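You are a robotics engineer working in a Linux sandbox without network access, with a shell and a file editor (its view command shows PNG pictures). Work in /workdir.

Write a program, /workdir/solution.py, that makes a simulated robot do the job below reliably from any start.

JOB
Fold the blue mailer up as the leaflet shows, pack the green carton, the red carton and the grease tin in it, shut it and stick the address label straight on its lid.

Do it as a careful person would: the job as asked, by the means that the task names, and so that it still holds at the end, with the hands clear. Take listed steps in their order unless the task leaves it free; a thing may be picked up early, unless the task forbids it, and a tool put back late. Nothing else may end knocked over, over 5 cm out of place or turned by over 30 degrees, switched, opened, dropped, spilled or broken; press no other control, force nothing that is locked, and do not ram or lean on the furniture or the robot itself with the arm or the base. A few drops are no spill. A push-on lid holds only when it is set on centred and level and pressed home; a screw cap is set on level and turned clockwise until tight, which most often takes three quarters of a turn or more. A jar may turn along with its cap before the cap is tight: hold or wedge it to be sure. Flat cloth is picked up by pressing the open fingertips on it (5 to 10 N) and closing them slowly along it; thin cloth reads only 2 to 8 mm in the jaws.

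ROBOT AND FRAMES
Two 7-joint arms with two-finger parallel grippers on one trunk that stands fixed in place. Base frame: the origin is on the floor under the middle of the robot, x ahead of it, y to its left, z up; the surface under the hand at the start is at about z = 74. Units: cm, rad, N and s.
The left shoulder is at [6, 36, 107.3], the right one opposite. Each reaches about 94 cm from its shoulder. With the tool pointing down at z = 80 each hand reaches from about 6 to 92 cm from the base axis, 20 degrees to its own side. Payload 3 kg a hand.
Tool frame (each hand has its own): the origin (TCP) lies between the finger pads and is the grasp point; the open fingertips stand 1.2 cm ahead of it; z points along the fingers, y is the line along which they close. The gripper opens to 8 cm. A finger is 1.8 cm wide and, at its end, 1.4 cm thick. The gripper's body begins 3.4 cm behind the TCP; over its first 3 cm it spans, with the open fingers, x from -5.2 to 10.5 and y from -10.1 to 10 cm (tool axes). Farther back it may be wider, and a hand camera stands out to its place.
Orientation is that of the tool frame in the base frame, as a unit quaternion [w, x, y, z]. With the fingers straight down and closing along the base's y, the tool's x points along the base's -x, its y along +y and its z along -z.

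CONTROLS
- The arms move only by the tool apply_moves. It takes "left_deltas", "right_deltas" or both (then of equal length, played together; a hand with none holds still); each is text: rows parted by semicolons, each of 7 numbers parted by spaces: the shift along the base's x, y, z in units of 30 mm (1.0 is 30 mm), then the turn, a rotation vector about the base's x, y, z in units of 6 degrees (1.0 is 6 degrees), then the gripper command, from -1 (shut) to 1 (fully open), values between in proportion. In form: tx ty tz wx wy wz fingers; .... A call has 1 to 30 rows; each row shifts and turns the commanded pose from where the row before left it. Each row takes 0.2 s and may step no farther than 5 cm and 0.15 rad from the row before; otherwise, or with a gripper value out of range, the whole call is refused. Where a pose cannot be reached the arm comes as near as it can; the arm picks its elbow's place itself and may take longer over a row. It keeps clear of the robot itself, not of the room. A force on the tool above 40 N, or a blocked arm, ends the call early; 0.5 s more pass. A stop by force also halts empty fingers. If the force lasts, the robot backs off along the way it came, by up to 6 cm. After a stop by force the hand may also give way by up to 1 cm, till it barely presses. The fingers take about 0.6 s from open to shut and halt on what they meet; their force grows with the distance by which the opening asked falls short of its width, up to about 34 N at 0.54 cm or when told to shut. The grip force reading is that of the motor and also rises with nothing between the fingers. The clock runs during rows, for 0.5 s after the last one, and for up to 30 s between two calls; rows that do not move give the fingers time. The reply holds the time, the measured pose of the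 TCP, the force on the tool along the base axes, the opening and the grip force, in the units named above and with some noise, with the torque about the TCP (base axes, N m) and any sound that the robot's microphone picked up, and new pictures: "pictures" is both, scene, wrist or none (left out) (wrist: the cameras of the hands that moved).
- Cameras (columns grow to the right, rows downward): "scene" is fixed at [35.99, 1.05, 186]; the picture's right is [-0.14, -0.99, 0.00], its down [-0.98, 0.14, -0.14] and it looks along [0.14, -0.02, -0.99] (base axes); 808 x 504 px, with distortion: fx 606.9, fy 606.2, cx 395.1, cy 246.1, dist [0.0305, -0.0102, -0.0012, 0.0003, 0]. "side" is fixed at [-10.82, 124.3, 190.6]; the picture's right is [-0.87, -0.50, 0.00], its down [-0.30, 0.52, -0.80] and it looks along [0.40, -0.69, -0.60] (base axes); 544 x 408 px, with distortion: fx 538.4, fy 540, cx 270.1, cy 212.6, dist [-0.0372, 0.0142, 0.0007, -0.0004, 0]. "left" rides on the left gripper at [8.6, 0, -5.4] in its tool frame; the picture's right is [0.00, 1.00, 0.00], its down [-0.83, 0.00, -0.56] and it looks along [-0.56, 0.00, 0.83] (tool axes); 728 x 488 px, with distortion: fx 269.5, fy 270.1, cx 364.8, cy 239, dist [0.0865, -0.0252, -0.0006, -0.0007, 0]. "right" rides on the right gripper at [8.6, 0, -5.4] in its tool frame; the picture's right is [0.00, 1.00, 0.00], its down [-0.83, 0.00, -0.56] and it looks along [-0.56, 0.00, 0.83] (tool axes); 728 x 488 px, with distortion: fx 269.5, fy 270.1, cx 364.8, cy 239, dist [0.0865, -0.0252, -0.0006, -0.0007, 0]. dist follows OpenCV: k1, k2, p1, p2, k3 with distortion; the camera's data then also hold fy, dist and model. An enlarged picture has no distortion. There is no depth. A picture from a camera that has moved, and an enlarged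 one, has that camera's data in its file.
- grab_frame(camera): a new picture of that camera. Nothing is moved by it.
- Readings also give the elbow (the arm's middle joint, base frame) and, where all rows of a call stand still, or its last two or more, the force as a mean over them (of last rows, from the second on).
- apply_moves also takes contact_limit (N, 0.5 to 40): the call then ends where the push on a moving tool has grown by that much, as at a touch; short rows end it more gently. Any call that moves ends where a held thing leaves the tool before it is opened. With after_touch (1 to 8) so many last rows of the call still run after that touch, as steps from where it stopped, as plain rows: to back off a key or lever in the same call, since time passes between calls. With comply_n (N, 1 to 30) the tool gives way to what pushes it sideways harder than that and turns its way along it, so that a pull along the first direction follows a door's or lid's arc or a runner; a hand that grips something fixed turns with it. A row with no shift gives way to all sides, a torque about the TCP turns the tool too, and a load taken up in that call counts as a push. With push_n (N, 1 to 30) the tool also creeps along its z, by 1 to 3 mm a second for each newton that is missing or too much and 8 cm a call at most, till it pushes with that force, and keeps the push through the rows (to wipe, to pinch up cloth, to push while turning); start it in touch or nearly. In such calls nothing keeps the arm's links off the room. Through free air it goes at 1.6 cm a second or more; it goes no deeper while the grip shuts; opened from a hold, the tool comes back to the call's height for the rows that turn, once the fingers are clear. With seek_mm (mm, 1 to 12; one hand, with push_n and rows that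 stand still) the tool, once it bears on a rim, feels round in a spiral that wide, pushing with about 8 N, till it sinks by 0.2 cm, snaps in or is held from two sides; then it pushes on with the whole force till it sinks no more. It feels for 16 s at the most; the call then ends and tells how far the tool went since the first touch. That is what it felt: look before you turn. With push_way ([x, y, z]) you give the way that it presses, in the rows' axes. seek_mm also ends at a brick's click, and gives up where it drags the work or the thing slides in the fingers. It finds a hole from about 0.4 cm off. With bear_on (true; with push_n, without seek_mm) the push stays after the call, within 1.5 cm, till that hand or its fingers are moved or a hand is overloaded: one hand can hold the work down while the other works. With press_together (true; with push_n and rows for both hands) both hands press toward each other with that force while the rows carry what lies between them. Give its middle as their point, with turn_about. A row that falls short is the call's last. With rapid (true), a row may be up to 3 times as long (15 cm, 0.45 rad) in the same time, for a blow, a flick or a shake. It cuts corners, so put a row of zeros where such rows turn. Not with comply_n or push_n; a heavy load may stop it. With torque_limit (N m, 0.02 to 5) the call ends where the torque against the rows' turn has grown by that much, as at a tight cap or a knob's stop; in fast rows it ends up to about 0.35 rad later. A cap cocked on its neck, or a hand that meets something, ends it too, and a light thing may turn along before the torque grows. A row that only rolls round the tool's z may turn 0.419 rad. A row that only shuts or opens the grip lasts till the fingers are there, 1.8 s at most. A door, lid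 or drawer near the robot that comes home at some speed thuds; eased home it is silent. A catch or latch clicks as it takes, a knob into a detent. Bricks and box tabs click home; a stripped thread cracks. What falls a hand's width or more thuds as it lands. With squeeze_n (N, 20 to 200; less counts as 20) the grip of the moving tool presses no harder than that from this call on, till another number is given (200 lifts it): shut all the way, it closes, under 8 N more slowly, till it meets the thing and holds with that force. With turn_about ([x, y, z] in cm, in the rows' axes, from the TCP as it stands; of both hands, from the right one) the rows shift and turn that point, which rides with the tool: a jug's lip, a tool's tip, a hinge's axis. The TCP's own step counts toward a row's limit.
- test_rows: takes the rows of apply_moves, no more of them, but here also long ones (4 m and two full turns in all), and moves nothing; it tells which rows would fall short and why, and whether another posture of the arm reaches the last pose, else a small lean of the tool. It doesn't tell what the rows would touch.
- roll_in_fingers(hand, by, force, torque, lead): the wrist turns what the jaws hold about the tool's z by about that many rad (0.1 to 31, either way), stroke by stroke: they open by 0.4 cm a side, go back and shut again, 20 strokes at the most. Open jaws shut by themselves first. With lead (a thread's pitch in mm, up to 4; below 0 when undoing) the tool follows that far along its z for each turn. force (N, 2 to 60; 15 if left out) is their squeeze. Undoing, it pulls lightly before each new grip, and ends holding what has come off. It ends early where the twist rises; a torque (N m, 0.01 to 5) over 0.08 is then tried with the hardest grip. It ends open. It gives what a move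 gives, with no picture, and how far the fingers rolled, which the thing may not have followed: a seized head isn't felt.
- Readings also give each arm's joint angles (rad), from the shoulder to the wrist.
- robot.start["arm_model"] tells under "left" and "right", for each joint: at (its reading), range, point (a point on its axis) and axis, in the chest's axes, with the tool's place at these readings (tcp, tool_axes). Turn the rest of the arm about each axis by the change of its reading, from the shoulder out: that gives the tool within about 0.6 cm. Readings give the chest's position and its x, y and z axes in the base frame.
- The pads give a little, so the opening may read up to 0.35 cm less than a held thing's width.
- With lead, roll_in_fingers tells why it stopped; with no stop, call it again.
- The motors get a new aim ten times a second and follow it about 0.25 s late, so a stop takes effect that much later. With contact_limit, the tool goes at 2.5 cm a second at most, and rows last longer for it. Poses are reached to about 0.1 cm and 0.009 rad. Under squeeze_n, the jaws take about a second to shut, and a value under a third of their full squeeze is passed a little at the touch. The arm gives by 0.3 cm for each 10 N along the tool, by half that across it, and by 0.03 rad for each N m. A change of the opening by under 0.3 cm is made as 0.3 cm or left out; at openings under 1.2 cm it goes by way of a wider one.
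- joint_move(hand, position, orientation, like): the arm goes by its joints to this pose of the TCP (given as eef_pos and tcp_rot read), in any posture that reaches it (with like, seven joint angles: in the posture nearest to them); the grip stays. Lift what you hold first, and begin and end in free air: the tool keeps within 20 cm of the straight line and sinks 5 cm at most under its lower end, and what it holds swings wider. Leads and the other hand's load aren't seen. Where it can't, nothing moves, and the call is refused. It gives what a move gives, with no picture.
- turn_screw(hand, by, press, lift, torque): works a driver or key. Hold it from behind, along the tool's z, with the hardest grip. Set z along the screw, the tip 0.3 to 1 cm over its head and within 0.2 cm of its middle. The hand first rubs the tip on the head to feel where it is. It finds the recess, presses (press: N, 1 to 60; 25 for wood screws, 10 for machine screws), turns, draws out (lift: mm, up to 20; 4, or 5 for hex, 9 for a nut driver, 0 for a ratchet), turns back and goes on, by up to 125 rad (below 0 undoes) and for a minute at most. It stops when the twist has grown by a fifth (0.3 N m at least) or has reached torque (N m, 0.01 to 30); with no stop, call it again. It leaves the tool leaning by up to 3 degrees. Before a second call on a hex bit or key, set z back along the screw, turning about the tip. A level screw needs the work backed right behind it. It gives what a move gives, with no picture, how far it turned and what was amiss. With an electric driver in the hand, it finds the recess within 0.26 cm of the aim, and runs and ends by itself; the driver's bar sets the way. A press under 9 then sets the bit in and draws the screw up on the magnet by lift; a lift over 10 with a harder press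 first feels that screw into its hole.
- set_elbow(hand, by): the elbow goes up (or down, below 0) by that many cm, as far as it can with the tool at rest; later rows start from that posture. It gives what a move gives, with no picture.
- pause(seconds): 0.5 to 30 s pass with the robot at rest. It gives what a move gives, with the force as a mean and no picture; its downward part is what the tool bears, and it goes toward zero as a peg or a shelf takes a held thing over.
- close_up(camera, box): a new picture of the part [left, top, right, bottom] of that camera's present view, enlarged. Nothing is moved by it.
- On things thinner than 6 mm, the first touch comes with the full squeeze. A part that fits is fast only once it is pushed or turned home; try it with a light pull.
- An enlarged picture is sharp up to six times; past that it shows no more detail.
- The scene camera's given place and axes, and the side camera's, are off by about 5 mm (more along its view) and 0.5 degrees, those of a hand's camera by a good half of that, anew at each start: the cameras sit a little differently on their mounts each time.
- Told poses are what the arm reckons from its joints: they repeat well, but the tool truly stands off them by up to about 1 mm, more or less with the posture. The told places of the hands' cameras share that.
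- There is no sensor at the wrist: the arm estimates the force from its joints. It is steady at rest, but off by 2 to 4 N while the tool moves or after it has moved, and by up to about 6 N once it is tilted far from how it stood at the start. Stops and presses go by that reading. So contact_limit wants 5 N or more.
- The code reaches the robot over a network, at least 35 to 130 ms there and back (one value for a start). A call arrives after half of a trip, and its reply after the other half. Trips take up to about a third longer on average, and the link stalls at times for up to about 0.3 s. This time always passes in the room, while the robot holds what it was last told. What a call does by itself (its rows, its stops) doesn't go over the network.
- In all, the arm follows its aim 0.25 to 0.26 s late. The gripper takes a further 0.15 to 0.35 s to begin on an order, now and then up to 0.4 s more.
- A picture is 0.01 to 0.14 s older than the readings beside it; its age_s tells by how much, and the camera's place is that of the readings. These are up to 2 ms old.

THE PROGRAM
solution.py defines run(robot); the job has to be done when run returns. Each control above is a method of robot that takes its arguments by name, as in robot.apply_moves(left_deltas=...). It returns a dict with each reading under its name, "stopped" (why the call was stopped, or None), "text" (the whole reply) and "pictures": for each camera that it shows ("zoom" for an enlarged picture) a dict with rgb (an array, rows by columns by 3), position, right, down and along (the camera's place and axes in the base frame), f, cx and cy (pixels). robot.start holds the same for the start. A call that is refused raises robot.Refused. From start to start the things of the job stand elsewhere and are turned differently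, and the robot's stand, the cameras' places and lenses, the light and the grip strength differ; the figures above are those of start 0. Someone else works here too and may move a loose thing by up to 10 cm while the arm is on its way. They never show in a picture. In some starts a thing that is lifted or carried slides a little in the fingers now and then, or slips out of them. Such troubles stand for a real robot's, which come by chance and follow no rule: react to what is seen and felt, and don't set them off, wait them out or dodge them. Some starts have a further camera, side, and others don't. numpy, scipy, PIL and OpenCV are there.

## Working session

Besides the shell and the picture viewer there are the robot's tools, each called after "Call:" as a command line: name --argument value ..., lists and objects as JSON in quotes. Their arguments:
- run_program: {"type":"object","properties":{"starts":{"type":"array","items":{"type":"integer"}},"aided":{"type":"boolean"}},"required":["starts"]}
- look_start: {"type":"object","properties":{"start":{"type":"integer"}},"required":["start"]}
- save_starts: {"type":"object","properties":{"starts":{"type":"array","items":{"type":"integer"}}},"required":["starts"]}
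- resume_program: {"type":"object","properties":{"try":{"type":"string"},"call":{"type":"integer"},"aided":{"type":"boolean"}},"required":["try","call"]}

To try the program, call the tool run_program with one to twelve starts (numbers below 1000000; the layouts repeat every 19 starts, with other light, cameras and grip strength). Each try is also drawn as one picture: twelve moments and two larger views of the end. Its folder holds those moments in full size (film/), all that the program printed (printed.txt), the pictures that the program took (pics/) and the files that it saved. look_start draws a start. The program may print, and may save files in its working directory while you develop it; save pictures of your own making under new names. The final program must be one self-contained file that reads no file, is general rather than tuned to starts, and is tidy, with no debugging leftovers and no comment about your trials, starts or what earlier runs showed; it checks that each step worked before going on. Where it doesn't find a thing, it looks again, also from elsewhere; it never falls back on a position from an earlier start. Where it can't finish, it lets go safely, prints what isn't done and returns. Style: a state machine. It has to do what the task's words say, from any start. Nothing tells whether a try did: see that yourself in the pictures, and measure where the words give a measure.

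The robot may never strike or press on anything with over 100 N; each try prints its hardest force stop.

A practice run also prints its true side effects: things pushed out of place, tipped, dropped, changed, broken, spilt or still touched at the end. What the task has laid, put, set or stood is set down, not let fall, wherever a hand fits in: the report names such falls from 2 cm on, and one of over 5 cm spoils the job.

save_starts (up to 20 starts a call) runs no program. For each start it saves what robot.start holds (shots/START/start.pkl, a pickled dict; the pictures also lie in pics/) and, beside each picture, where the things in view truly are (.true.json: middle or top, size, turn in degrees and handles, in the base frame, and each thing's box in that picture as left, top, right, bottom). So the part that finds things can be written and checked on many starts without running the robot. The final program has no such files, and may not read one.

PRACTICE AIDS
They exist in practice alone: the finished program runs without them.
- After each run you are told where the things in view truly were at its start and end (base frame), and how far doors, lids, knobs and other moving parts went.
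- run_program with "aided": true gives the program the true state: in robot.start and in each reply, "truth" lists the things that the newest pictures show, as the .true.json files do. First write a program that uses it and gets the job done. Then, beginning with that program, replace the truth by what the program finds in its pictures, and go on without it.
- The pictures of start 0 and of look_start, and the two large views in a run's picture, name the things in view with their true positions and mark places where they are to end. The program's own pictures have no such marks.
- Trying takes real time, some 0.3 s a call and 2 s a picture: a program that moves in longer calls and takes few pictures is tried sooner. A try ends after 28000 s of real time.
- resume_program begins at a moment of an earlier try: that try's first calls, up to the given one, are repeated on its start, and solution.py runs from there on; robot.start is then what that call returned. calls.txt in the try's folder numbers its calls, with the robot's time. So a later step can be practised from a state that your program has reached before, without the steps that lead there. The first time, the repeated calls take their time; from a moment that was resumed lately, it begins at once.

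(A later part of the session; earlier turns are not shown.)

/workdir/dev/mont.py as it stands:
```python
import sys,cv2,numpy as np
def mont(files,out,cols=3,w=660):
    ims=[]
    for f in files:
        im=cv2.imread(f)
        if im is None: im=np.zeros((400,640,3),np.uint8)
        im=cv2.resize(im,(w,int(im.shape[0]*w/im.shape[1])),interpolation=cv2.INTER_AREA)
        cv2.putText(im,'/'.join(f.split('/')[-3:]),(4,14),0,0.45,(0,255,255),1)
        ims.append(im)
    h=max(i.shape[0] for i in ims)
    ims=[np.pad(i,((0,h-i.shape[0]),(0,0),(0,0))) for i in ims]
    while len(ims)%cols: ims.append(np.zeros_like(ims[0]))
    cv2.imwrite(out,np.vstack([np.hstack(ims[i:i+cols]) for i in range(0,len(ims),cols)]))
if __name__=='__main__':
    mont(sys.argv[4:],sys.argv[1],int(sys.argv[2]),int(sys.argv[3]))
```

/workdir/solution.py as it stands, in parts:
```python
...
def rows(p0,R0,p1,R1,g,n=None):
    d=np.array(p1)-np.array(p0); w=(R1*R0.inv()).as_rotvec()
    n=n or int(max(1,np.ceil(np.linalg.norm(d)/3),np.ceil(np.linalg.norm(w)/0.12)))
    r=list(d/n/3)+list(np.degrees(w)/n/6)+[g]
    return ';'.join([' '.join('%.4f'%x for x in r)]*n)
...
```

View /workdir/v/m1.png

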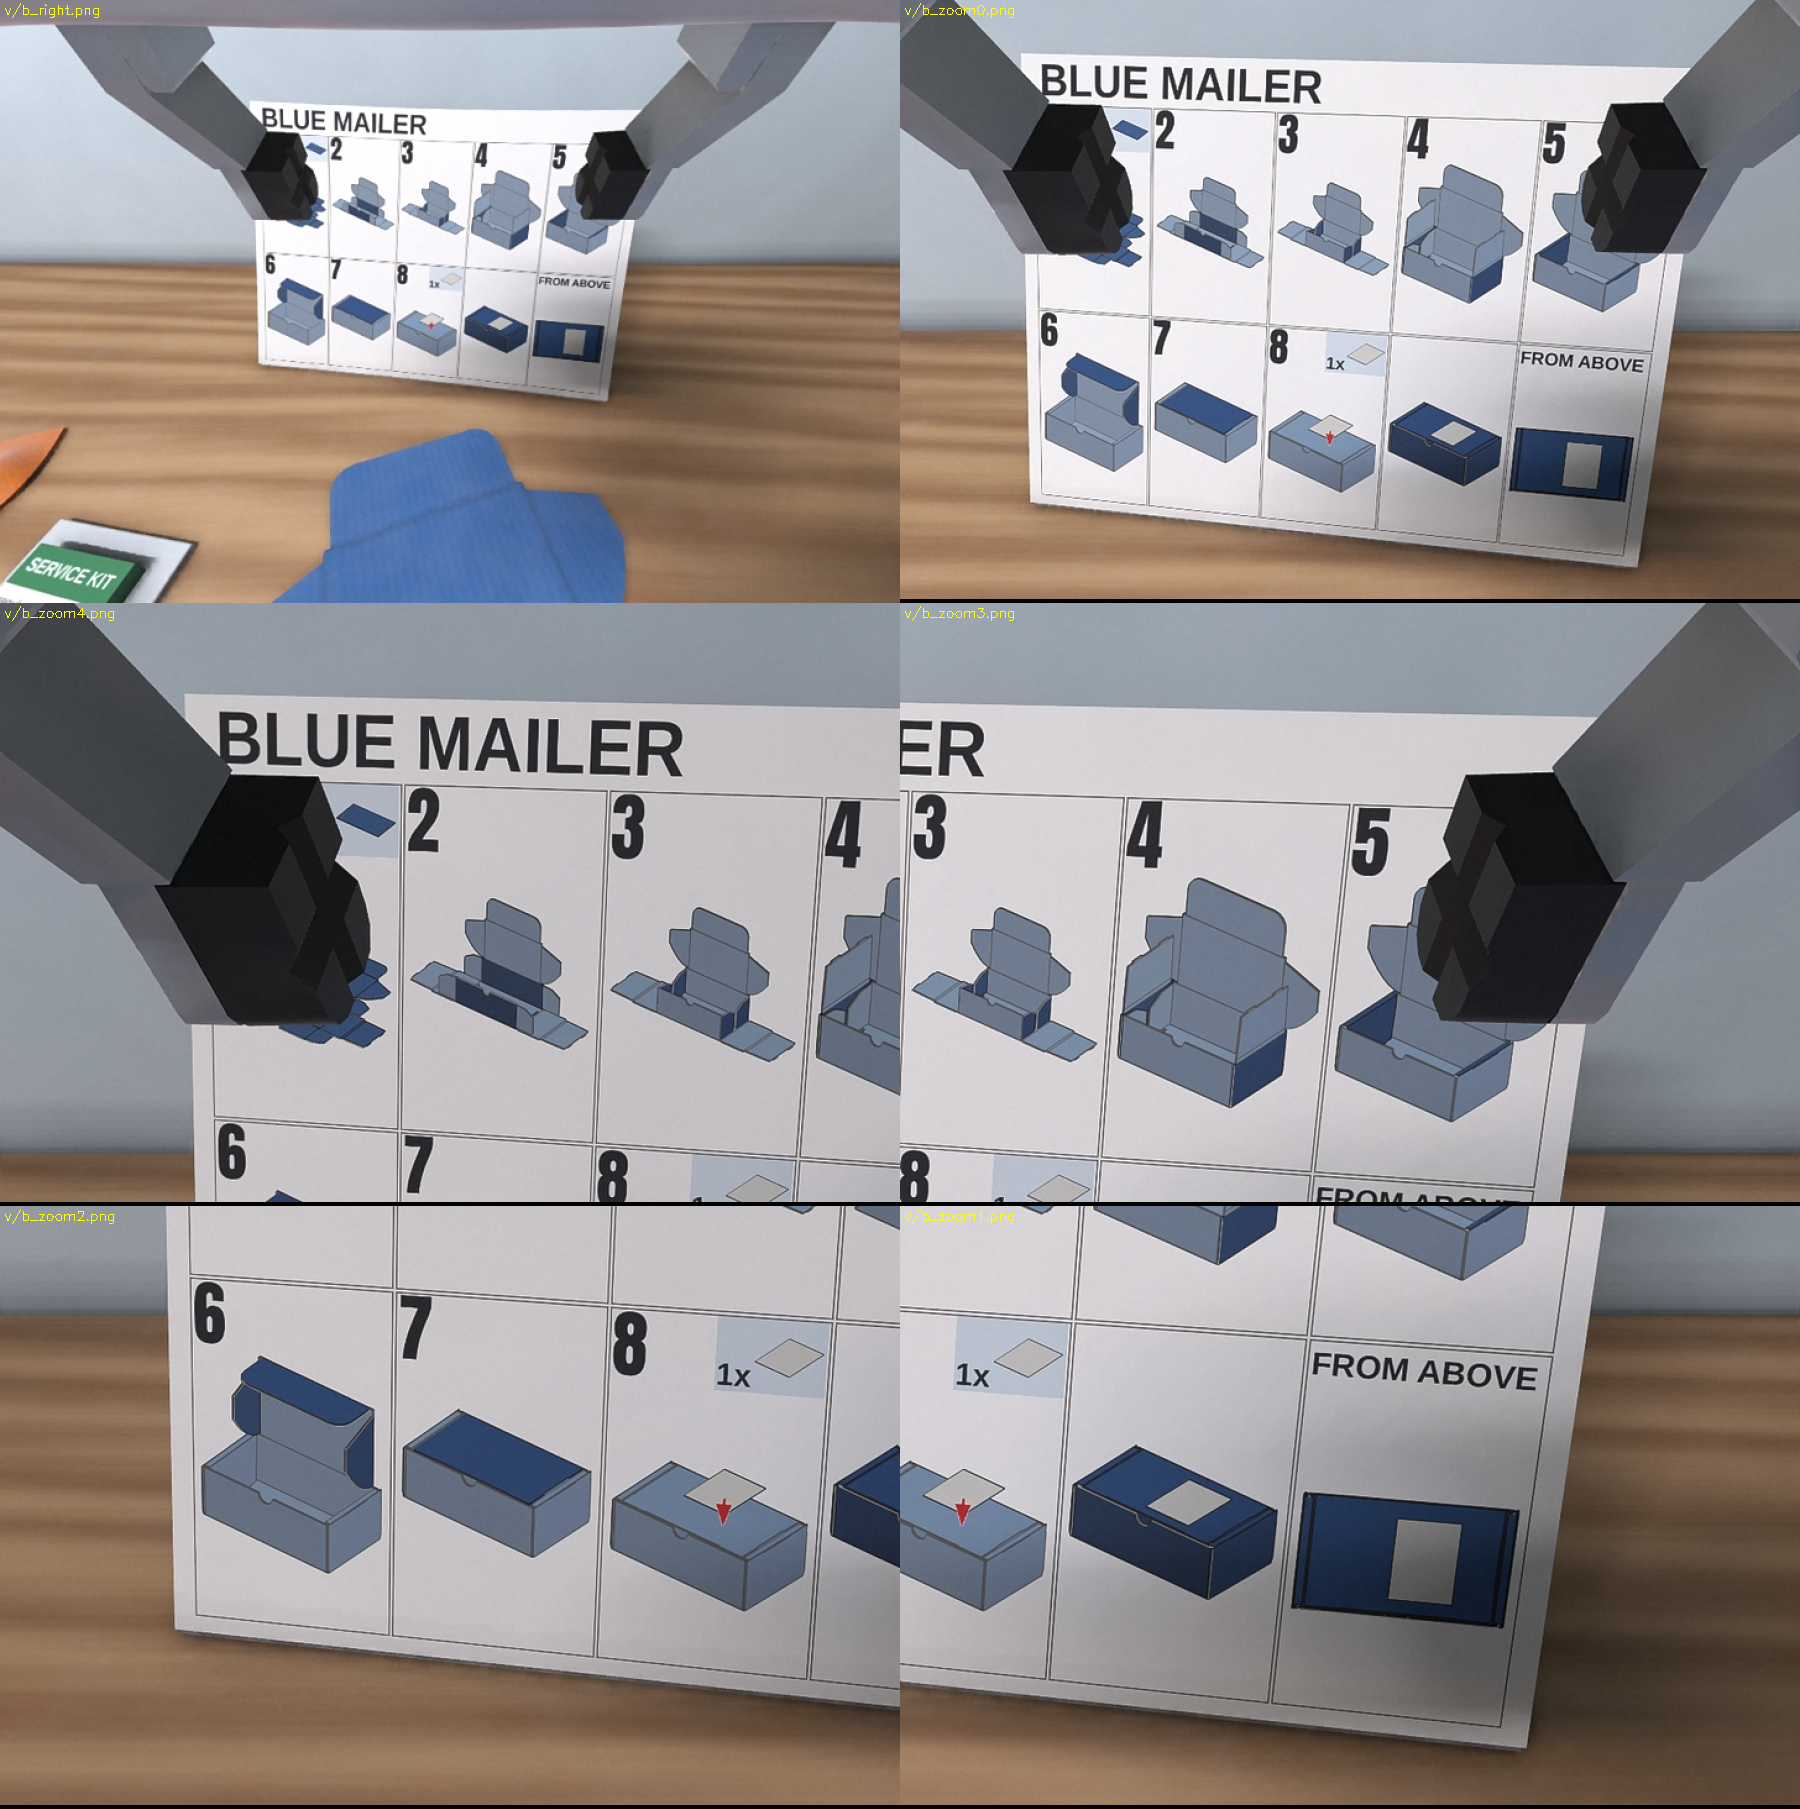

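View /workdir/runs/002_start0/a_zoom.png

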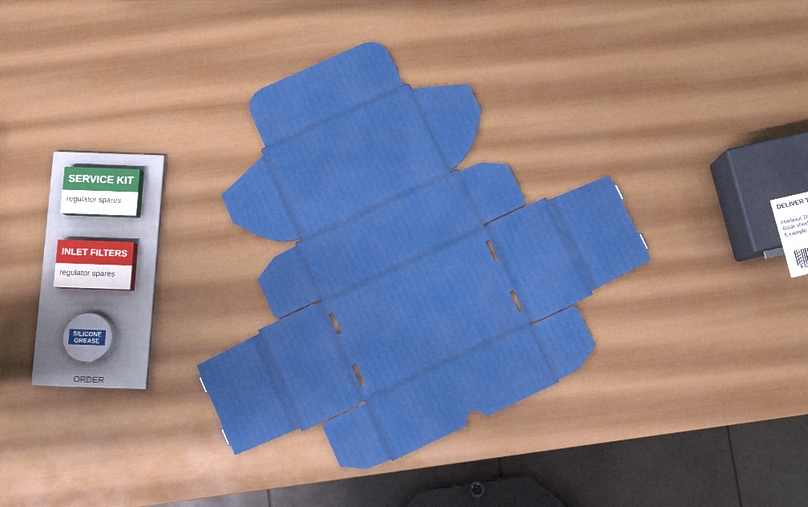

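```bash
cd /workdir; cat > dev/geo1.py <<'E'
import json,glob,numpy as np
from collections import defaultdict
acc=defaultdict(lambda: defaultdict(list))
for i in range(19):
    th={}
    for f in glob.glob(f'shots/{i}/pics/*.true.json'):
        for t in json.load(open(f))['things']: th[t['name']]=t
    m=th['blue mailer']
    ax=None
    a=np.radians(m['yaw'])
    u=np.array([np.cos(a),np.sin(a),0]); v=np.array([-np.sin(a),np.cos(a),0]); R=np.array([u,v,[0,0,1]])
    c=np.array(m['centre']); c[2]=74
    for n,t in th.items():
        if 'mailer' in n:
            for k in ['centre','pivot','top']:
                if k in t: acc[n][k].append(R@(np.array(t[k])-c))
            if 'handles' in t: acc[n]['h'].append(R@(np.array(t['handles'][0])-c))
            if 'axis' in t: acc[n]['axis'].append(R@np.array(t['axis'])); acc[n]['so'].append(t['shut_open']+[t['now']])
for n in sorted(acc):
    print(n, len(acc[n]['centre']), {k:np.round(np.mean(v,0),2).tolist() for k,v in acc[n].items() if len(v)})
E
python3 dev/geo1.py; python3 - <<'E'
import json,ast
L=open('/workdir/runs/002_start0/printed.txt').read().split('\n')
for l in L:
    if l.startswith("[{'name"):
        for t in ast.literal_eval(l):
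            if 'moves' in t or 'leaf' in t['name']: print(t)
E
```

```text
blue mailer 19 {'centre': [0.0, 0.0, 0.1]}
blue mailer back wall 9 {'centre': [-0.01, 9.12, 0.1], 'pivot': [-0.01, 5.67, 0.1], 'axis': [1.0, 0.0, 0.0], 'so': [90.0, 0.0, 0.0]}
blue mailer front wall 6 {'centre': [-0.03, -9.09, 0.1], 'pivot': [-0.01, -5.66, 0.1], 'axis': [-1.0, 0.0, 0.0], 'so': [90.0, 0.0, 0.0]}
blue mailer inside 0 {'top': [-0.01, 0.4, 0.3]}
blue mailer left back ear 7 {'centre': [-12.03, 8.96, 0.1], 'pivot': [-9.5, 9.19, 0.1], 'h': [-13.94, 8.59, 0.1], 'axis': [-0.0, 1.0, 0.0], 'so': [90.0, 0.0, 0.0]}
blue mailer left front ear 7 {'centre': [-12.01, -8.97, 0.1], 'pivot': [-9.5, -9.18, 0.1], 'h': [-13.97, -8.61, 0.1], 'axis': [-0.0, 1.0, 0.0], 'so': [90.0, 0.0, 0.0]}
blue mailer left inner wall 18 {'centre': [-20.8, -0.01, 0.1], 'pivot': [-17.42, -0.01, 0.1], 'h': [-23.44, -0.01, 0.1], 'axis': [-0.0, 1.0, 0.0], 'so': [90.0, 0.0, 0.0]}
blue mailer left lid wing 4 {'centre': [-11.3, 18.04, 0.1], 'pivot': [-8.73, 17.87, 0.1], 'h': [-13.93, 19.12, 0.1], 'axis': [-0.0, 1.0, 0.0], 'so': [90.0, 0.0, 0.0]}
blue mailer left outer wall 9 {'centre': [-13.31, -0.02, 0.1], 'pivot': [-9.85, 0.0, 0.1], 'axis': [-0.0, 1.0, 0.0], 'so': [90.0, 0.0, 0.0]}
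blue mailer left wall top 14 {'centre': [-17.11, -0.01, 0.1], 'pivot': [-16.74, 0.0, 0.1], 'axis': [-0.0, 1.0, 0.0], 'so': [90.0, 0.0, 0.0]}
blue mailer lid 5 {'centre': [-0.01, 18.08, 0.1], 'pivot': [-0.02, 12.59, 0.1], 'axis': [1.0, 0.0, 0.0], 'so': [90.0, 0.0, 0.0]}
blue mailer right back ear 16 {'centre': [12.01, 8.99, 0.1], 'pivot': [9.47, 9.19, 0.1], 'h': [13.93, 8.6, 0.1], 'axis': [0.0, -1.0, 0.0], 'so': [90.0, 0.0, 0.0]}
blue mailer right front ear 11 {'centre': [11.99, -8.99, 0.1], 'pivot': [9.45, -9.2, 0.1], 'h': [13.91, -8.61, 0.1], 'axis': [-0.0, -1.0, 0.0], 'so': [90.0, 0.0, 0.0]}
blue mailer right inner wall 14 {'centre': [20.82, -0.01, 0.1], 'pivot': [17.4, -0.01, 0.1], 'h': [23.44, -0.03, 0.1], 'axis': [0.0, -1.0, 0.0], 'so': [90.0, 0.0, 0.0]}
blue mailer right lid wing 9 {'centre': [11.23, 18.09, 0.1], 'pivot': [8.66, 17.94, 0.1], 'h': [13.84, 19.16, 0.1], 'axis': [0.0, -1.0, 0.0], 'so': [90.0, 0.0, 0.0]}
blue mailer right outer wall 18 {'centre': [13.29, 0.02, 0.1], 'pivot': [9.82, 0.01, 0.1], 'axis': [0.0, -1.0, 0.0], 'so': [90.0, 0.0, 0.0]}
blue mailer right wall top 17 {'centre': [17.09, 0.01, 0.1], 'pivot': [16.72, 0.01, 0.1], 'axis': [0.0, -1.0, 0.0], 'so': [90.0, 0.0, 0.0]}
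blue mailer tuck flap 4 {'centre': [0.02, 26.65, 0.1], 'pivot': [0.01, 23.53, 0.1], 'h': [0.01, 28.94, 0.1], 'axis': [1.0, -0.0, 0.0], 'so': [90.0, 0.0, 0.0]}
```

View /workdir/runs/002_start0/c_right.png

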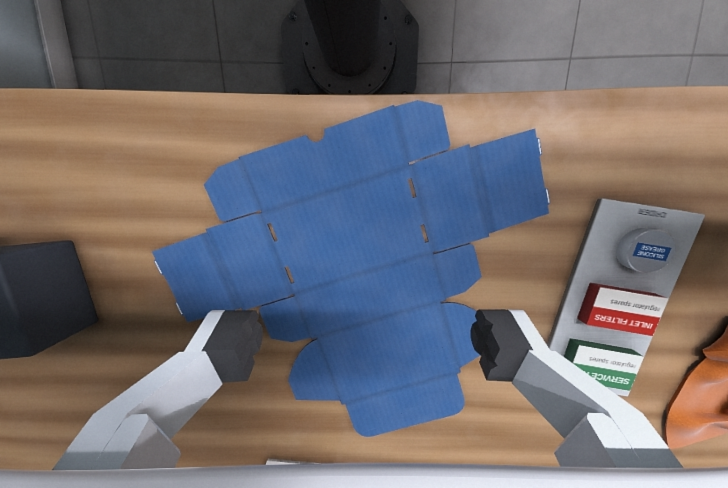

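```bash
cd /workdir; cat > dev/lib.py <<'E'
import numpy as np, json, cv2, time
from scipy.spatial.transform import Rotation as Rot
np.set_printoptions(precision=2,suppress=True,linewidth=200)
LOG=open('log.txt','w')
def log(*a):
    print(*a,file=LOG); LOG.flush()
def save(name,p):
    cv2.imwrite(name+'.png',p['rgb'][:,:,::-1])
    json.dump({k:(v.tolist() if hasattr(v,'tolist') else v) for k,v in p.items() if k!='rgb'},open(name+'.json','w'))
def q2R(q): return Rot.from_quat([q[1],q[2],q[3],q[0]]).as_matrix()
def R2q(R):
    q=Rot.from_matrix(R).as_quat(); return [float(q[3]),float(q[0]),float(q[1]),float(q[2])]
def rv(v): return Rot.from_rotvec(v).as_matrix()
def Rx(d): return rv([np.radians(d),0,0])
def Ry(d): return rv([0,np.radians(d),0])
def Rz(d): return rv([0,0,np.radians(d)])
def unit(v): v=np.array(v,float); return v/np.linalg.norm(v)
def frame(z,x=None,y=None):
    z=unit(z)
    if x is not None:
        y=unit(np.cross(z,x)); x=np.cross(y,z)
    else:
        x=unit(np.cross(y,z)); y=np.cross(z,x)
    return np.array([x,y,z]).T
DOWN=np.array([[-1,0,0],[0,1,0],[0,0,-1.]])
A=lambda *a: np.array(a,float)
class Bot:
    def __init__(s,robot):
        s.r=robot; s.s=dict(robot.start); s.n=0
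        s.cmd={h:s.pose(h) for h in('left','right')}
        s.g={h:s.s[h+'_opening'] for h in('left','right')}
        s.truth={}
        s.upd(robot.start)
    def upd(s,r):
        s.s.update({k:v for k,v in r.items()})
        for t in r.get('truth') or []: s.truth[t['name']]=t
    def pose(s,h): return np.array(s.s[h+'_eef_pos'],float),q2R(s.s[h+'_tcp_rot'])
    def call(s,name,**k):
        r=getattr(s.r,name)(**k); s.n+=1; s.upd(r); return r
    def move(s,step=3.0,ang=0.12,**k):
        """left=[(p,R,opening[,nrows]),...]"""
        paths={h:k.pop(h) for h in('left','right') if h in k}
        for h in paths:
            if isinstance(paths[h],tuple): paths[h]=[paths[h]]
        n=max(len(p) for p in paths.values())
        cur={h:s.cmd[h] for h in paths}; g=dict(s.g); seq={h:[] for h in paths}
        for i in range(n):
            m=1; tg={}
            for h,pa in paths.items():
                w=pa[min(i,len(pa)-1)]
                p=cur[h][0] if w[0] is None else np.array(w[0],float)
                R=cur[h][1] if len(w)<2 or w[1] is None else w[1]
                if len(w)>2 and w[2] is not None: g[h]=w[2]
                wv=Rot.from_matrix(R@cur[h][1].T).as_rotvec()
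                m=max(m,int(np.ceil(np.linalg.norm(p-cur[h][0])/step-1e-6)),int(np.ceil(np.linalg.norm(wv)/ang-1e-6)))
                if len(w)>3 and i<len(pa): m=max(m,w[3])
                tg[h]=(p,R,wv)
            for h,(p,R,wv) in tg.items():
                for j in range(1,m+1):
                    seq[h].append((cur[h][0]+(p-cur[h][0])*j/m, rv(wv*j/m)@cur[h][1], g[h]))
                cur[h]=(p,R)
        N=len(next(iter(seq.values())))
        for a in range(0,N,30):
            args=dict(k)
            for h in paths:
                p0,R0=s.cmd[h]; rows=[]
                for p,R,gg in seq[h][a:a+30]:
                    w=Rot.from_matrix(R@R0.T).as_rotvec()
                    rows.append(' '.join('%.5f'%x for x in list((p-p0)/3)+list(np.degrees(w)/6)+[min(1,max(-1,gg/4-1))]))
                    p0,R0=p,R; s.g[h]=gg
                s.cmd[h]=(p0,R0); args[h+'_deltas']=';'.join(rows)
            r=s.call('apply_moves',**args)
            ex=[l for l in r['text'].split('\n') if not l.startswith(('left_','right_','chest','clock')) and 'joints allow' not in l]
            log('#%d t=%.1f'%(s.n,r['clock']),*['| %s err %s %.3f F %s o %.2f g %.1f'%(h[0],np.array(r[h+'_eef_pos'])-s.cmd[h][0],np.linalg.norm(Rot.from_matrix(s.pose(h)[1]@s.cmd[h][1].T).as_rotvec()),r[h+'_force'],r[h+'_opening'],r[h+'_grip_force']) for h in paths],r['stopped'] or '',*ex)
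            if r['stopped']:
                for h in paths: s.cmd[h]=s.pose(h)
                break
        return r
    def snap(s,cam,name=None):
        p=s.call('grab_frame',camera=cam)['pictures'][cam]
        if name: save(name,p)
        return p
    def zoom(s,cam,box,name=None):
        p=s.call('close_up',camera=cam,box=[int(x) for x in box])['pictures']['zoom']
        if name: save(name,p)
        return p
    def zoom_at(s,cam,P,rad,name=None):
        c=s.r.start['pictures'][cam] if cam in s.r.start.get('pictures',{}) and cam in('scene','side') else None
        if c is None:
            if cam in('scene','side'):
                if not hasattr(s,'c_'+cam): setattr(s,'c_'+cam,s.snap(cam))
                c=getattr(s,'c_'+cam)
            else:
                p,R=s.pose(cam); c=dict(position=p+R@A(8.6,0,-5.4),right=R@A(0,1,0),down=R@A(-.83,0,-.56),along=R@A(-.56,0,.83),f=269.5,cx=364.8,cy=239,rgb=np.zeros((488,728)))
        d=np.array(P)-c['position']; z=d@c['along']; x=c['cx']+c['f']*(d@c['right'])/z; y=c['cy']+c['f']*(d@c['down'])/z; r=c['f']*rad/z
        H,W=c['rgb'].shape[:2]
        return s.zoom(cam,[max(0,x-r*1.4),max(0,y-r),min(W,x+r*1.4),min(H,y+r)],name)
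E
cat > dev/b.sh <<'E'
#!/bin/bash
cat /workdir/dev/lib.py "$@" > /workdir/solution.py
E
chmod +x dev/b.sh
cat > dev/e1.py <<'E'
def run(robot):
    b=Bot(robot)
    t0=time.time()
    P=A(50,12,104)
    # right camera looks horizontally along +y at the left hand
    Rr=frame(z=A(0,.83,-.56),x=A(0,-.56,-.83))
    b.move(left=(P+A(0,20,0),DOWN,8),right=(A(50,-25,108),DOWN))
    b.move(right=(A(50,-20,108),frame(z=A(0,.2,-1),x=A(0,-1,0))))
    b.move(right=(A(50,-20,110),frame(z=A(0,.56,-.83),x=A(0,-1,0))))
    b.move(left=(A(50,15,110),DOWN,8))
    b.zoom_at('right',A(50,15,116),14,'h0')
    b.zoom_at('right',A(50,15,111),4,'h0b')
    b.move(left=(A(50,15,110),Rz(90)@DOWN,3))
    b.zoom_at('right',A(50,15,116),14,'h1')
    b.zoom_at('right',A(50,15,111),4,'h1b')
    b.move(left=(A(50,15,110),Rx(-60)@DOWN,0))
    b.zoom_at('right',A(50,15,110),14,'h2')
    b.zoom_at('right',A(50,15,110),4,'h2b')
    log(time.time()-t0)
E
dev/b.sh dev/e1.py
```

```text
(no output)
```

Call:
run_program --starts '[0]'

```text
start 0: the program ran to its end; ended at 16 s after 12 calls; force stops 0; side effects: none; picture: runs/003_start0/film.png
truly, at the start (base frame, cm): blue mailer middle [46.0, 2.7, 74.1], turned -73.0 degrees; green carton middle [63.1, 35.1, 75.6], turned -100.0 degrees; blue mailer inside top [46.3, 2.9, 74.3], turned -73.0 degrees; red carton middle [55.4, 36.4, 75.6], turned -100.0 degrees; grease tin middle [47.9, 37.7, 75.6], turned -100.0 degrees; address label middle [48.1, -36.6, 81.5], turned -85.0 degrees; order board middle [55.2, 36.4, 74.4], turned -100.0 degrees; blue mailer left inner wall middle [39.8, 22.6, 74.1], turned to 0.0 degrees (shut 90.0, open 0.0); blue mailer left wall top middle [40.9, 19.0, 74.1], turned to 0.0 degrees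 (shut 90.0, open 0.0); blue mailer left back ear middle [50.9, 16.9, 74.1], turned to 0.0 degrees (shut 90.0, open 0.0); blue mailer left outer wall middle [42.0, 15.4, 74.1], turned to -0.0 degrees (shut 90.0, open 0.0); blue mailer left lid wing middle [59.8, 18.9, 74.1], turned to 0.0 degrees (shut 90.0, open 0.0); blue mailer right back ear middle [58.1, -6.1, 74.1], turned to 0.0 degrees (shut 90.0, open 0.0); blue mailer right wall top middle [51.0, -13.6, 74.1], turned to 0.0 degrees (shut 90.0, open 0.0); blue mailer right outer wall middle [49.9, -10.0, 74.1], turned to -0.0 degrees (shut 90.0, open 0.0); blue mailer right inner wall middle [52.2, -17.1, 74.1], turned to 0.0 degrees (shut 90.0, open 0.0)
truly, at the end (base frame, cm): blue mailer middle [46.0, 2.7, 74.1], turned -73.0 degrees; green carton middle [63.1, 35.1, 75.6], turned -100.0 degrees; blue mailer inside top [46.3, 2.9, 74.3], turned -73.0 degrees; red carton middle [55.4, 36.4, 75.6], turned -100.0 degrees; grease tin middle [47.9, 37.7, 75.6], turned -100.0 degrees; address label middle [48.1, -36.6, 81.5], turned -85.0 degrees; blue mailer right inner wall middle [52.2, -17.1, 74.1], turned to 0.0 degrees (shut 90.0, open 0.0); blue mailer left back ear middle [50.9, 16.9, 74.1], turned to 0.0 degrees (shut 90.0, open 0.0); label feeder middle [52.4, -36.2, 77.7], turned -85.0 degrees; blue mailer right wall top middle [51.0, -13.6, 74.1], turned to 0.0 degrees (shut 90.0, open 0.0); blue mailer left outer wall middle [42.0, 15.4, 74.1], turned to -0.0 degrees (shut 90.0, open 0.0); blue mailer right outer wall middle [49.9, -10.0, 74.1], turned to -0.0 degrees (shut 90.0, open 0.0); blue mailer left wall top middle [40.9, 19.0, 74.1], turned to 0.0 degrees (shut 90.0, open 0.0); blue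 mailer back wall middle [54.7, 5.4, 74.1], turned to -0.0 degrees (shut 90.0, open 0.0); blue mailer left lid wing middle [59.8, 18.9, 74.1], turned to 0.0 degrees (shut 90.0, open 0.0); blue mailer right front ear middle [41.0, -11.4, 74.1], turned to -0.0 degrees (shut 90.0, open 0.0)
truly, parts that move: blue mailer left inner wall turns from 90 (shut) to 0 (open) degrees: 0 at the start, 0 to 0 on the way, 0 at the end; blue mailer left wall top turns from 90 (shut) to 0 (open) degrees: 0 at the start, 0 to 0 on the way, 0 at the end; blue mailer left back ear turns from 90 (shut) to 0 (open) degrees: 0 at the start, 0 to 0 on the way, 0 at the end; blue mailer left outer wall turns from 90 (shut) to 0 (open) degrees: -0 at the start, -0 to -0 on the way, -0 at the end; blue mailer left lid wing turns from 90 (shut) to 0 (open) degrees: 0 at the start, 0 to 0 on the way, 0 at the end; blue mailer right back ear turns from 90 (shut) to 0 (open) degrees: 0 at the start, 0 to 0 on the way, 0 at the end; blue mailer right wall top turns from 90 (shut) to 0 (open) degrees: 0 at the start, 0 to 0 on the way, 0 at the end; blue mailer right outer wall turns from 90 (shut) to 0 (open) degrees: -0 at the start, -0 to -0 on the way, -0 at the end
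```

```bash
cd /workdir; d=$(ls -d runs/* | tail -1); cat $d/log.txt; python3 dev/mont.py v/m1.png 2 800 $d/h0.png $d/h0b.png $d/h1.png $d/h1b.png $d/h2.png $d/h2b.png
```

```text
#1 t=1.8 | l err [-0.01 -0.01 -0.02] 0.002 F [-0.6, -0.3, -2.1] o 7.99 g 0.0 | r err [-0.02 -0.02 -0.02] 0.006 F [0.1, 0.9, 0.6] o 7.99 g 0.1 
#2 t=5.2 | r err [ 0.05  0.04 -0.06] 0.002 F [1.5, 1.2, 1.0] o 7.99 g 0.1 
#3 t=6.6 | r err [-0.02  0.09  0.  ] 0.008 F [0.5, 1.5, -0.4] o 7.99 g 0.0 
#4 t=8.6 | l err [ 0.03 -0.11  0.07] 0.002 F [-0.5, -0.9, -2.0] o 7.99 g 0.0 
#7 t=12.2 | l err [ 0.05 -0.03 -0.02] 0.006 F [-0.9, -0.7, -2.1] o 3.02 g 0.0 
#10 t=16.2 | l err [-0.03 -0.06  0.08] 0.006 F [0.6, 1.7, 0.3] o 0.00 g 24.9 
7.749115705490112
```

View /workdir/v/m1.png

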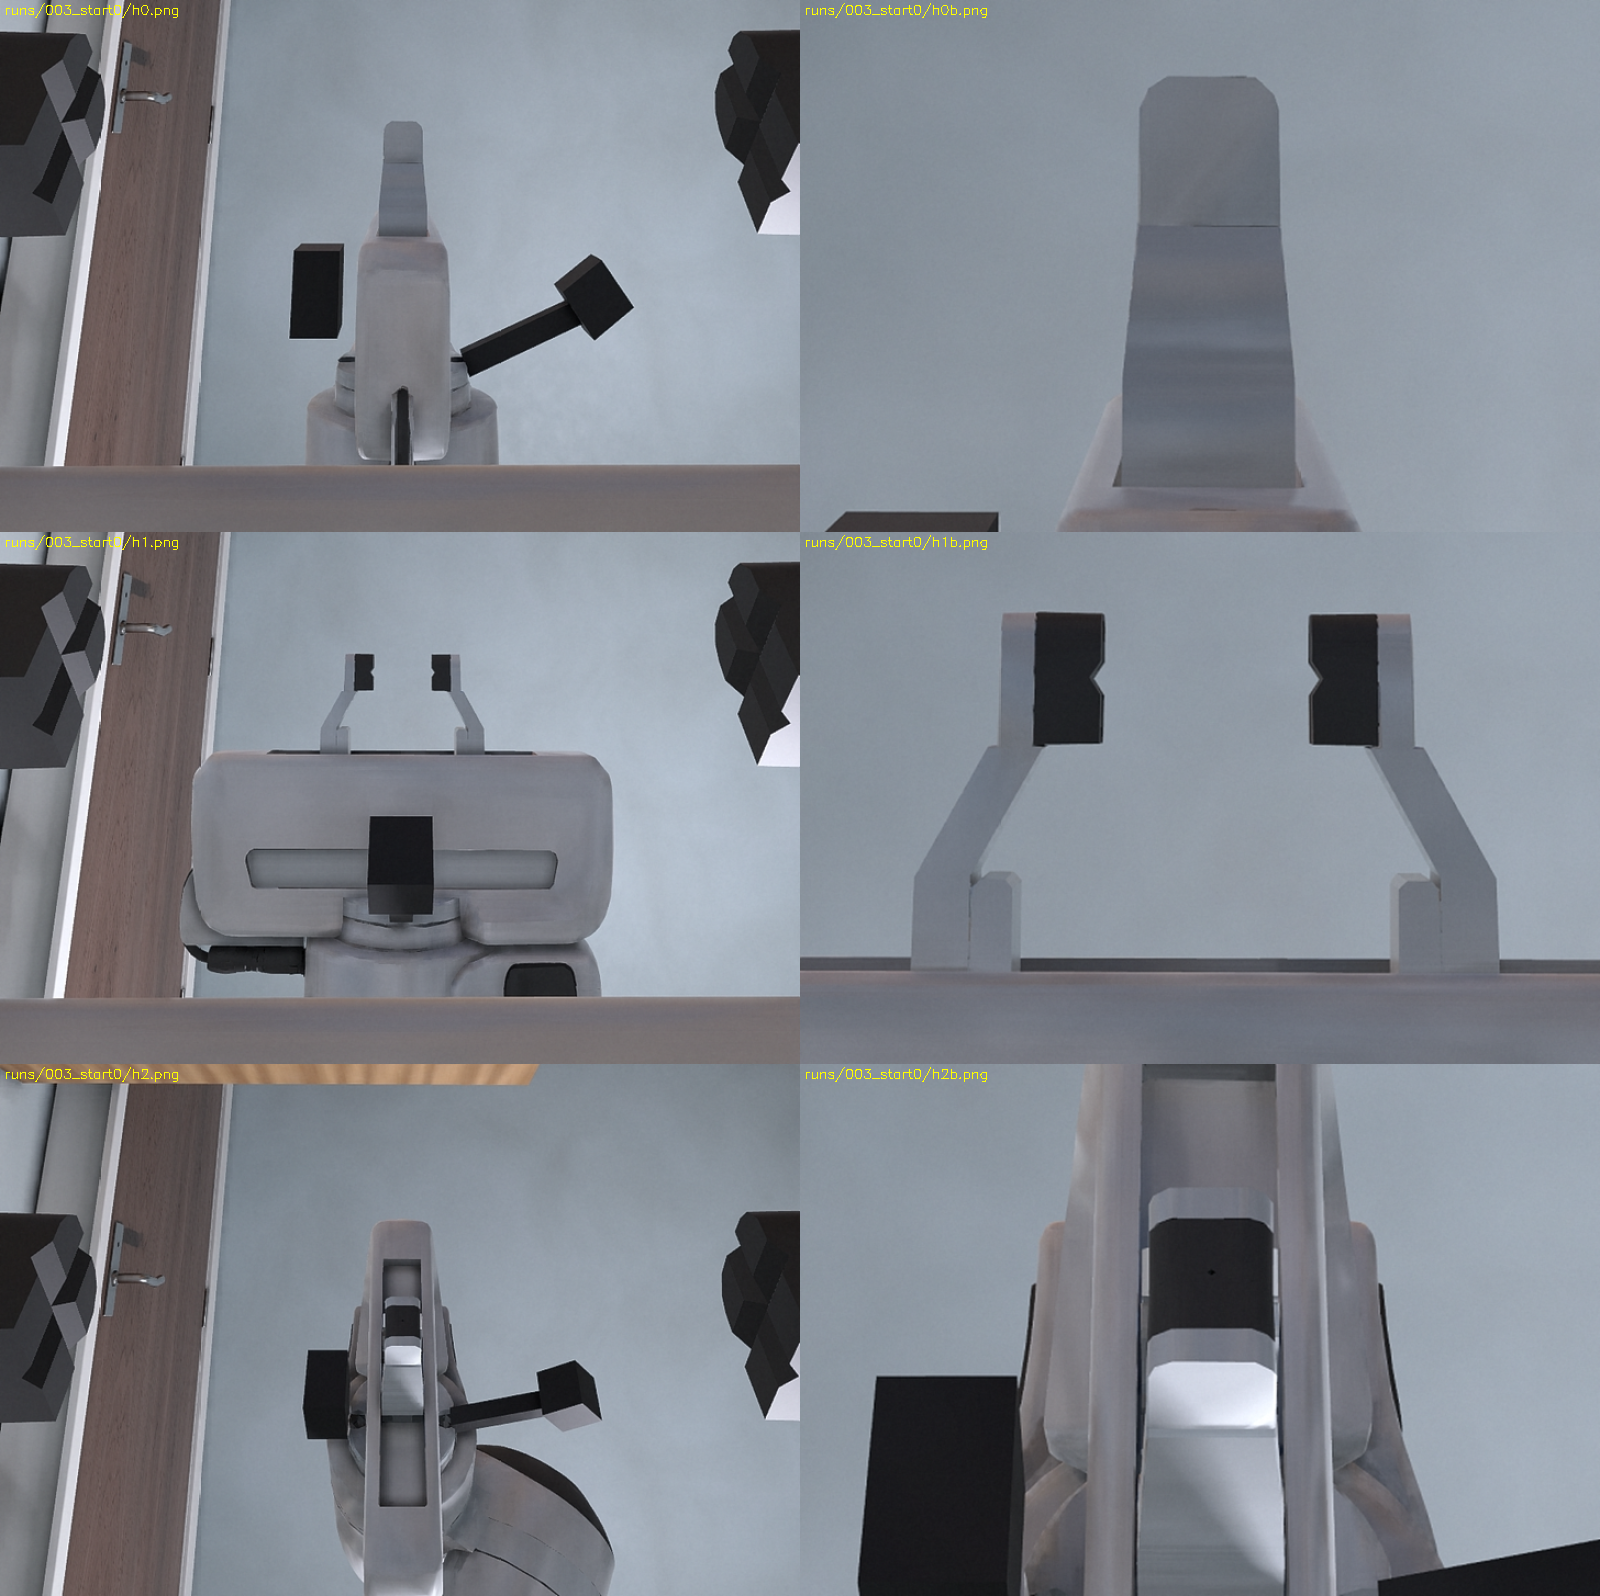

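```bash
cd /workdir; cat >> dev/lib.py <<'E'
PIV={'back wall':(0,5.66),'front wall':(0,-5.66),'left outer wall':(-9.83,0),'right outer wall':(9.83,0)}
FLAT={'back wall':(0,5.66),'front wall':(0,-5.66),'left outer wall':(-9.83,0),'right outer wall':(9.83,0),
 'left inner wall':(-17.41,0),'right inner wall':(17.41,0),'left wall top':(-16.73,0),'right wall top':(16.73,0),'lid':(0,12.59),'tuck flap':(0,23.53),
 'left back ear':(-9.48,9.19),'right back ear':(9.48,9.19),'left front ear':(-9.48,-9.19),'right front ear':(9.48,-9.19),'left lid wing':(-8.7,17.9),'right lid wing':(8.7,17.9)}
class Fr:
    def __init__(s,x,y,yaw,z=74.0): s.o=A(x,y,z); s.R=Rz(yaw); s.yaw=yaw
    def p(s,*a): return s.o+s.R@(A(*a) if len(a)==3 else np.array(a[0],float))
    def inv(s,p): return s.R.T@(np.array(p)-s.o)
    def tip(s,tip,R,g=None,n=1,off=(0,0,1.2)):
        """waypoint that puts the tool point off at tip (mailer frame)"""
        Rb=s.R@R
        return (s.p(tip)-Rb@A(*off),Rb,g,n)
def truth_frame(b,flat=False):
    m=b.truth['blue mailer']; P=[(0,0)]; Q=[m['centre'][:2]]
    for n,uv in (FLAT if flat else PIV).items():
        t=b.truth.get('blue mailer '+n)
        if t: P.append(uv); Q.append(t['pivot'][:2])
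    P=np.array(P,float);Q=np.array(Q,float); a=P-P.mean(0); c=Q-Q.mean(0)
    w=30.0
    yaw=np.degrees(np.arctan2((a[:,0]*c[:,1]-a[:,1]*c[:,0]).sum()+w*np.sin(np.radians(m['yaw'])),(a*c).sum()+w*np.cos(np.radians(m['yaw']))))
    o=Q.mean(0)-Rz(yaw)[:2,:2]@P.mean(0)
    return Fr(o[0],o[1],yaw)
SHORT={'back wall':'B','front wall':'F','left outer wall':'Lo','right outer wall':'Ro','left inner wall':'Li','right inner wall':'Ri','left wall top':'Lt','right wall top':'Rt','lid':'lid','tuck flap':'tuck','left back ear':'LB','right back ear':'RB','left front ear':'LF','right front ear':'RF','left lid wing':'Lw','right lid wing':'Rw'}
def state(b,cams=('scene',),name=None,tag=''):
    b.truth={}
    for c in cams: b.snap(c,name and name+'_'+c)
    m=b.truth.get('blue mailer')
    log('   STATE',tag,name or '',m and (m['centre'],m['yaw'],m['tilt']),' '.join('%s=%g'%(SHORT[n],b.truth['blue mailer '+n]['now']) for n in SHORT if 'blue mailer '+n in b.truth and abs(b.truth['blue mailer '+n]['now'])>0.4))
# hand orientations in the mailer frame, named for the side that the camera stands on
def H(cam,lean=(0,0)):
    x={'F':A(0,-1,0),'B':A(0,1,0),'L':A(-1,0,0),'R':A(1,0,0)}[cam]
    R=frame(A(0,0,-1),x=x)
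    return Ry(lean[0])@Rx(-lean[1])@R
E
cat > dev/e2.py <<'E'
def run(robot):
    b=Bot(robot)
    M=truth_frame(b,True); log(M.o,M.yaw)
    RL=H('R',(0,25)); RL=H('F',(0,35))
    RR=H('F',(0,-10))
    b.move(right=M.tip((12,-16,25),H('F'),0),left=M.tip((-25,6,25),H('F'),0))
    b.move(right=M.tip((4,-16,8),H('F'),0),left=M.tip((-4,4,8),RL,0))
    b.move(left=M.tip((-4,4,1.2),RL,0))
    r=b.move(left=M.tip((-4,4,-.5),RL,0,8),contact_limit=8)
    log(M.inv(b.pose('left')[0]+b.pose('left')[1]@A(0,0,1.2)))
    b.move(right=M.tip((4,-15,0.8),H('F'),0))
    r=b.move(right=M.tip((4,-15,-.5),H('F'),0,8),contact_limit=6)
    z=M.inv(b.pose('right')[0]+b.pose('right')[1]@A(0,0,1.2)); log(z)
    state(b,('scene','side'),'s0')
    b.zoom_at('right',M.p(4,-13,0),4,'z0')
E
dev/b.sh dev/e2.py; cat > dev/last.sh <<'E'
#!/bin/bash
ls -d /workdir/runs/* | tail -1
E
chmod +x dev/last.sh
```

```text
(no output)
```

Call:
run_program --starts '[9]' --aided true

```text
start 9: the program ran to its end; ended at 11 s after 9 calls; force stops 1, the hardest at 40 N; side effects: order box is still touched; picture: runs/004_start9/film.png
truly, at the start (base frame, cm): blue mailer middle [46.0, 3.1, 74.1], turned -100.0 degrees; green carton middle [55.3, 35.2, 75.6], turned -85.0 degrees; blue mailer inside top [46.4, 3.0, 74.3], turned -100.0 degrees; red carton middle [47.5, 34.5, 75.6], turned -85.0 degrees; grease tin middle [39.9, 33.9, 75.6], turned -85.0 degrees; address label middle [47.0, -31.1, 81.5], turned -101.0 degrees; order board middle [47.3, 34.5, 74.4], turned -85.0 degrees; orange towel middle [64.8, 56.0, 75.9], its own corners [[61.8, 51.2, 74.3], [56.2, 59.6, 74.3], [59.7, 60.9, 78.0], [77.1, 47.5, 74.3]], 36% lying open; blue mailer right outer wall middle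 [43.8, -10.0, 74.1], turned to -0.0 degrees (shut 90.0, open 0.0); blue mailer right back ear middle [52.8, -10.3, 74.1], turned to 0.0 degrees (shut 90.0, open 0.0); blue mailer left inner wall middle [49.5, 23.6, 74.1], turned to 0.0 degrees (shut 90.0, open 0.0); blue mailer back wall middle [55.0, 1.5, 74.1], turned to -0.0 degrees (shut 90.0, open 0.0); blue mailer right wall top middle [43.1, -13.8, 74.1], turned to 0.0 degrees (shut 90.0, open 0.0); blue mailer right front ear middle [35.1, -7.3, 74.1], turned to -0.0 degrees (shut 90.0, open 0.0); blue mailer right inner wall middle [42.5, -17.4, 74.1], turned to 0.0 degrees (shut 90.0, open 0.0); blue mailer right lid wing middle [61.9, -11.1, 74.1], turned to 0.0 degrees (shut 90.0, open 0.0)
truly, at the end (base frame, cm): blue mailer middle [46.0, 3.1, 74.1], turned -100.0 degrees; green carton middle [55.3, 35.2, 75.6], turned -85.0 degrees; blue mailer inside top [46.4, 3.0, 74.3], turned -100.0 degrees; red carton middle [47.5, 34.5, 75.6], turned -85.0 degrees; grease tin middle [39.9, 33.9, 75.6], turned -85.0 degrees; address label middle [47.0, -31.1, 81.5], turned -101.0 degrees; blue mailer back wall middle [55.0, 1.5, 74.1], turned to 0.0 degrees (shut 90.0, open 0.0); blue mailer front wall middle [37.1, 4.6, 74.1], turned to -0.0 degrees (shut 90.0, open 0.0); blue mailer left back ear middle [56.9, 13.4, 74.2], turned to 0.0 degrees (shut 90.0, open 0.0); blue mailer right front ear middle [35.1, -7.2, 74.2], turned to 0.0 degrees (shut 90.0, open 0.0); blue mailer left outer wall middle [48.3, 16.2, 74.2], turned to 0.0 degrees (shut 90.0, open 0.0); blue mailer left wall top middle [48.9, 19.9, 74.2], turned to -0.0 degrees (shut 90.0, open 0.0); blue mailer lid middle [63.8, 0.0, 74.1], turned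 to -0.0 degrees (shut 90.0, open 0.0); blue mailer left lid wing middle [65.7, 11.1, 74.1], turned to 0.0 degrees (shut 90.0, open 0.0); blue mailer left front ear middle [39.2, 16.4, 74.1], turned to -0.0 degrees (shut 90.0, open 0.0); blue mailer right back ear middle [52.8, -10.3, 74.2], turned to 0.0 degrees (shut 90.0, open 0.0)
truly, parts that move: blue mailer right outer wall turns from 90 (shut) to 0 (open) degrees: -0 at the start, -0 to -0 on the way, -0 at the end; blue mailer right back ear turns from 90 (shut) to 0 (open) degrees: 0 at the start, 0 to 0 on the way, 0 at the end; blue mailer left inner wall turns from 90 (shut) to 0 (open) degrees: 0 at the start, 0 to 0 on the way, 0 at the end; blue mailer back wall turns from 90 (shut) to 0 (open) degrees: -0 at the start, -0 to -0 on the way, 0 at the end; blue mailer right wall top turns from 90 (shut) to 0 (open) degrees: 0 at the start, 0 to 0 on the way, 0 at the end; blue mailer right front ear turns from 90 (shut) to 0 (open) degrees: -0 at the start, -0 to -0 on the way, 0 at the end; blue mailer right inner wall turns from 90 (shut) to 0 (open) degrees: 0 at the start, 0 to 0 on the way, 0 at the end; blue mailer right lid wing turns from 90 (shut) to 0 (open) degrees: 0 at the start, 0 to 0 on the way, 0 at the end
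```

```bash
cd /workdir; d=$(dev/last.sh); cat $d/log.txt; python3 dev/mont.py v/m1.png 3 600 $d/s0_scene.png $d/s0_side.png $d/z0.png
```

```text
[46.    3.08 74.  ] -99.67133979512546
#1 t=2.0 | l err [-0.03  0.   -0.11] 0.006 F [-0.7, 0.7, -1.7] o 0.00 g 21.8 | r err [-0.01  0.04 -0.02] 0.002 F [1.0, -1.2, -0.6] o 0.00 g 33.0 
#2 t=4.7 | l err [-0.03 -0.06  0.07] 0.002 F [-2.2, 1.6, 0.5] o 0.00 g 21.5 | r err [-0.13  0.08 -0.04] 0.005 F [0.3, 0.3, -0.3] o 0.00 g 32.6 
#3 t=5.9 | l err [ 0.05 -0.03  0.01] 0.001 F [-1.9, 0.0, 0.0] o 0.00 g 21.7 
#4 t=7.3 | l err [ 0.02 -0.    1.37] 0.001 F [-2.9, 0.3, -0.1] o 0.00 g 21.0 stopped in row 4 (left hand): the force on the tool changed by as much as was asked; the commanded pose now lies on the row's line, as far along as the tool got stopped in row 4 (left hand): the force on the tool changed by as much as was asked; the commanded pose now lies on the row's line, as far along as the tool got
[-4.    4.02  0.87]
#5 t=8.6 | r err [-0.1   0.03 -0.08] 0.005 F [0.4, 0.5, 0.6] o 0.00 g 32.1 
#6 t=10.5 | r err [-0.12 -0.01  0.58] 0.004 F [0.8, 0.7, 0.0] o 0.00 g 0.0 stopped in row 7 (right hand): the force on the tool passed its limit at 40 N (the readings are from after the stop); the commanded pose is now the measured one stops so far: 1, the hardest at 40 N stopped in row 7 (right hand): the force on the tool passed its limit at 40 N (the readings are from after the stop); the commanded pose is now the measured one
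[  4.03 -15.12   0.08]
   STATE  s0 ([46.0, 3.1, 74.1], -100.0, 0) 
```

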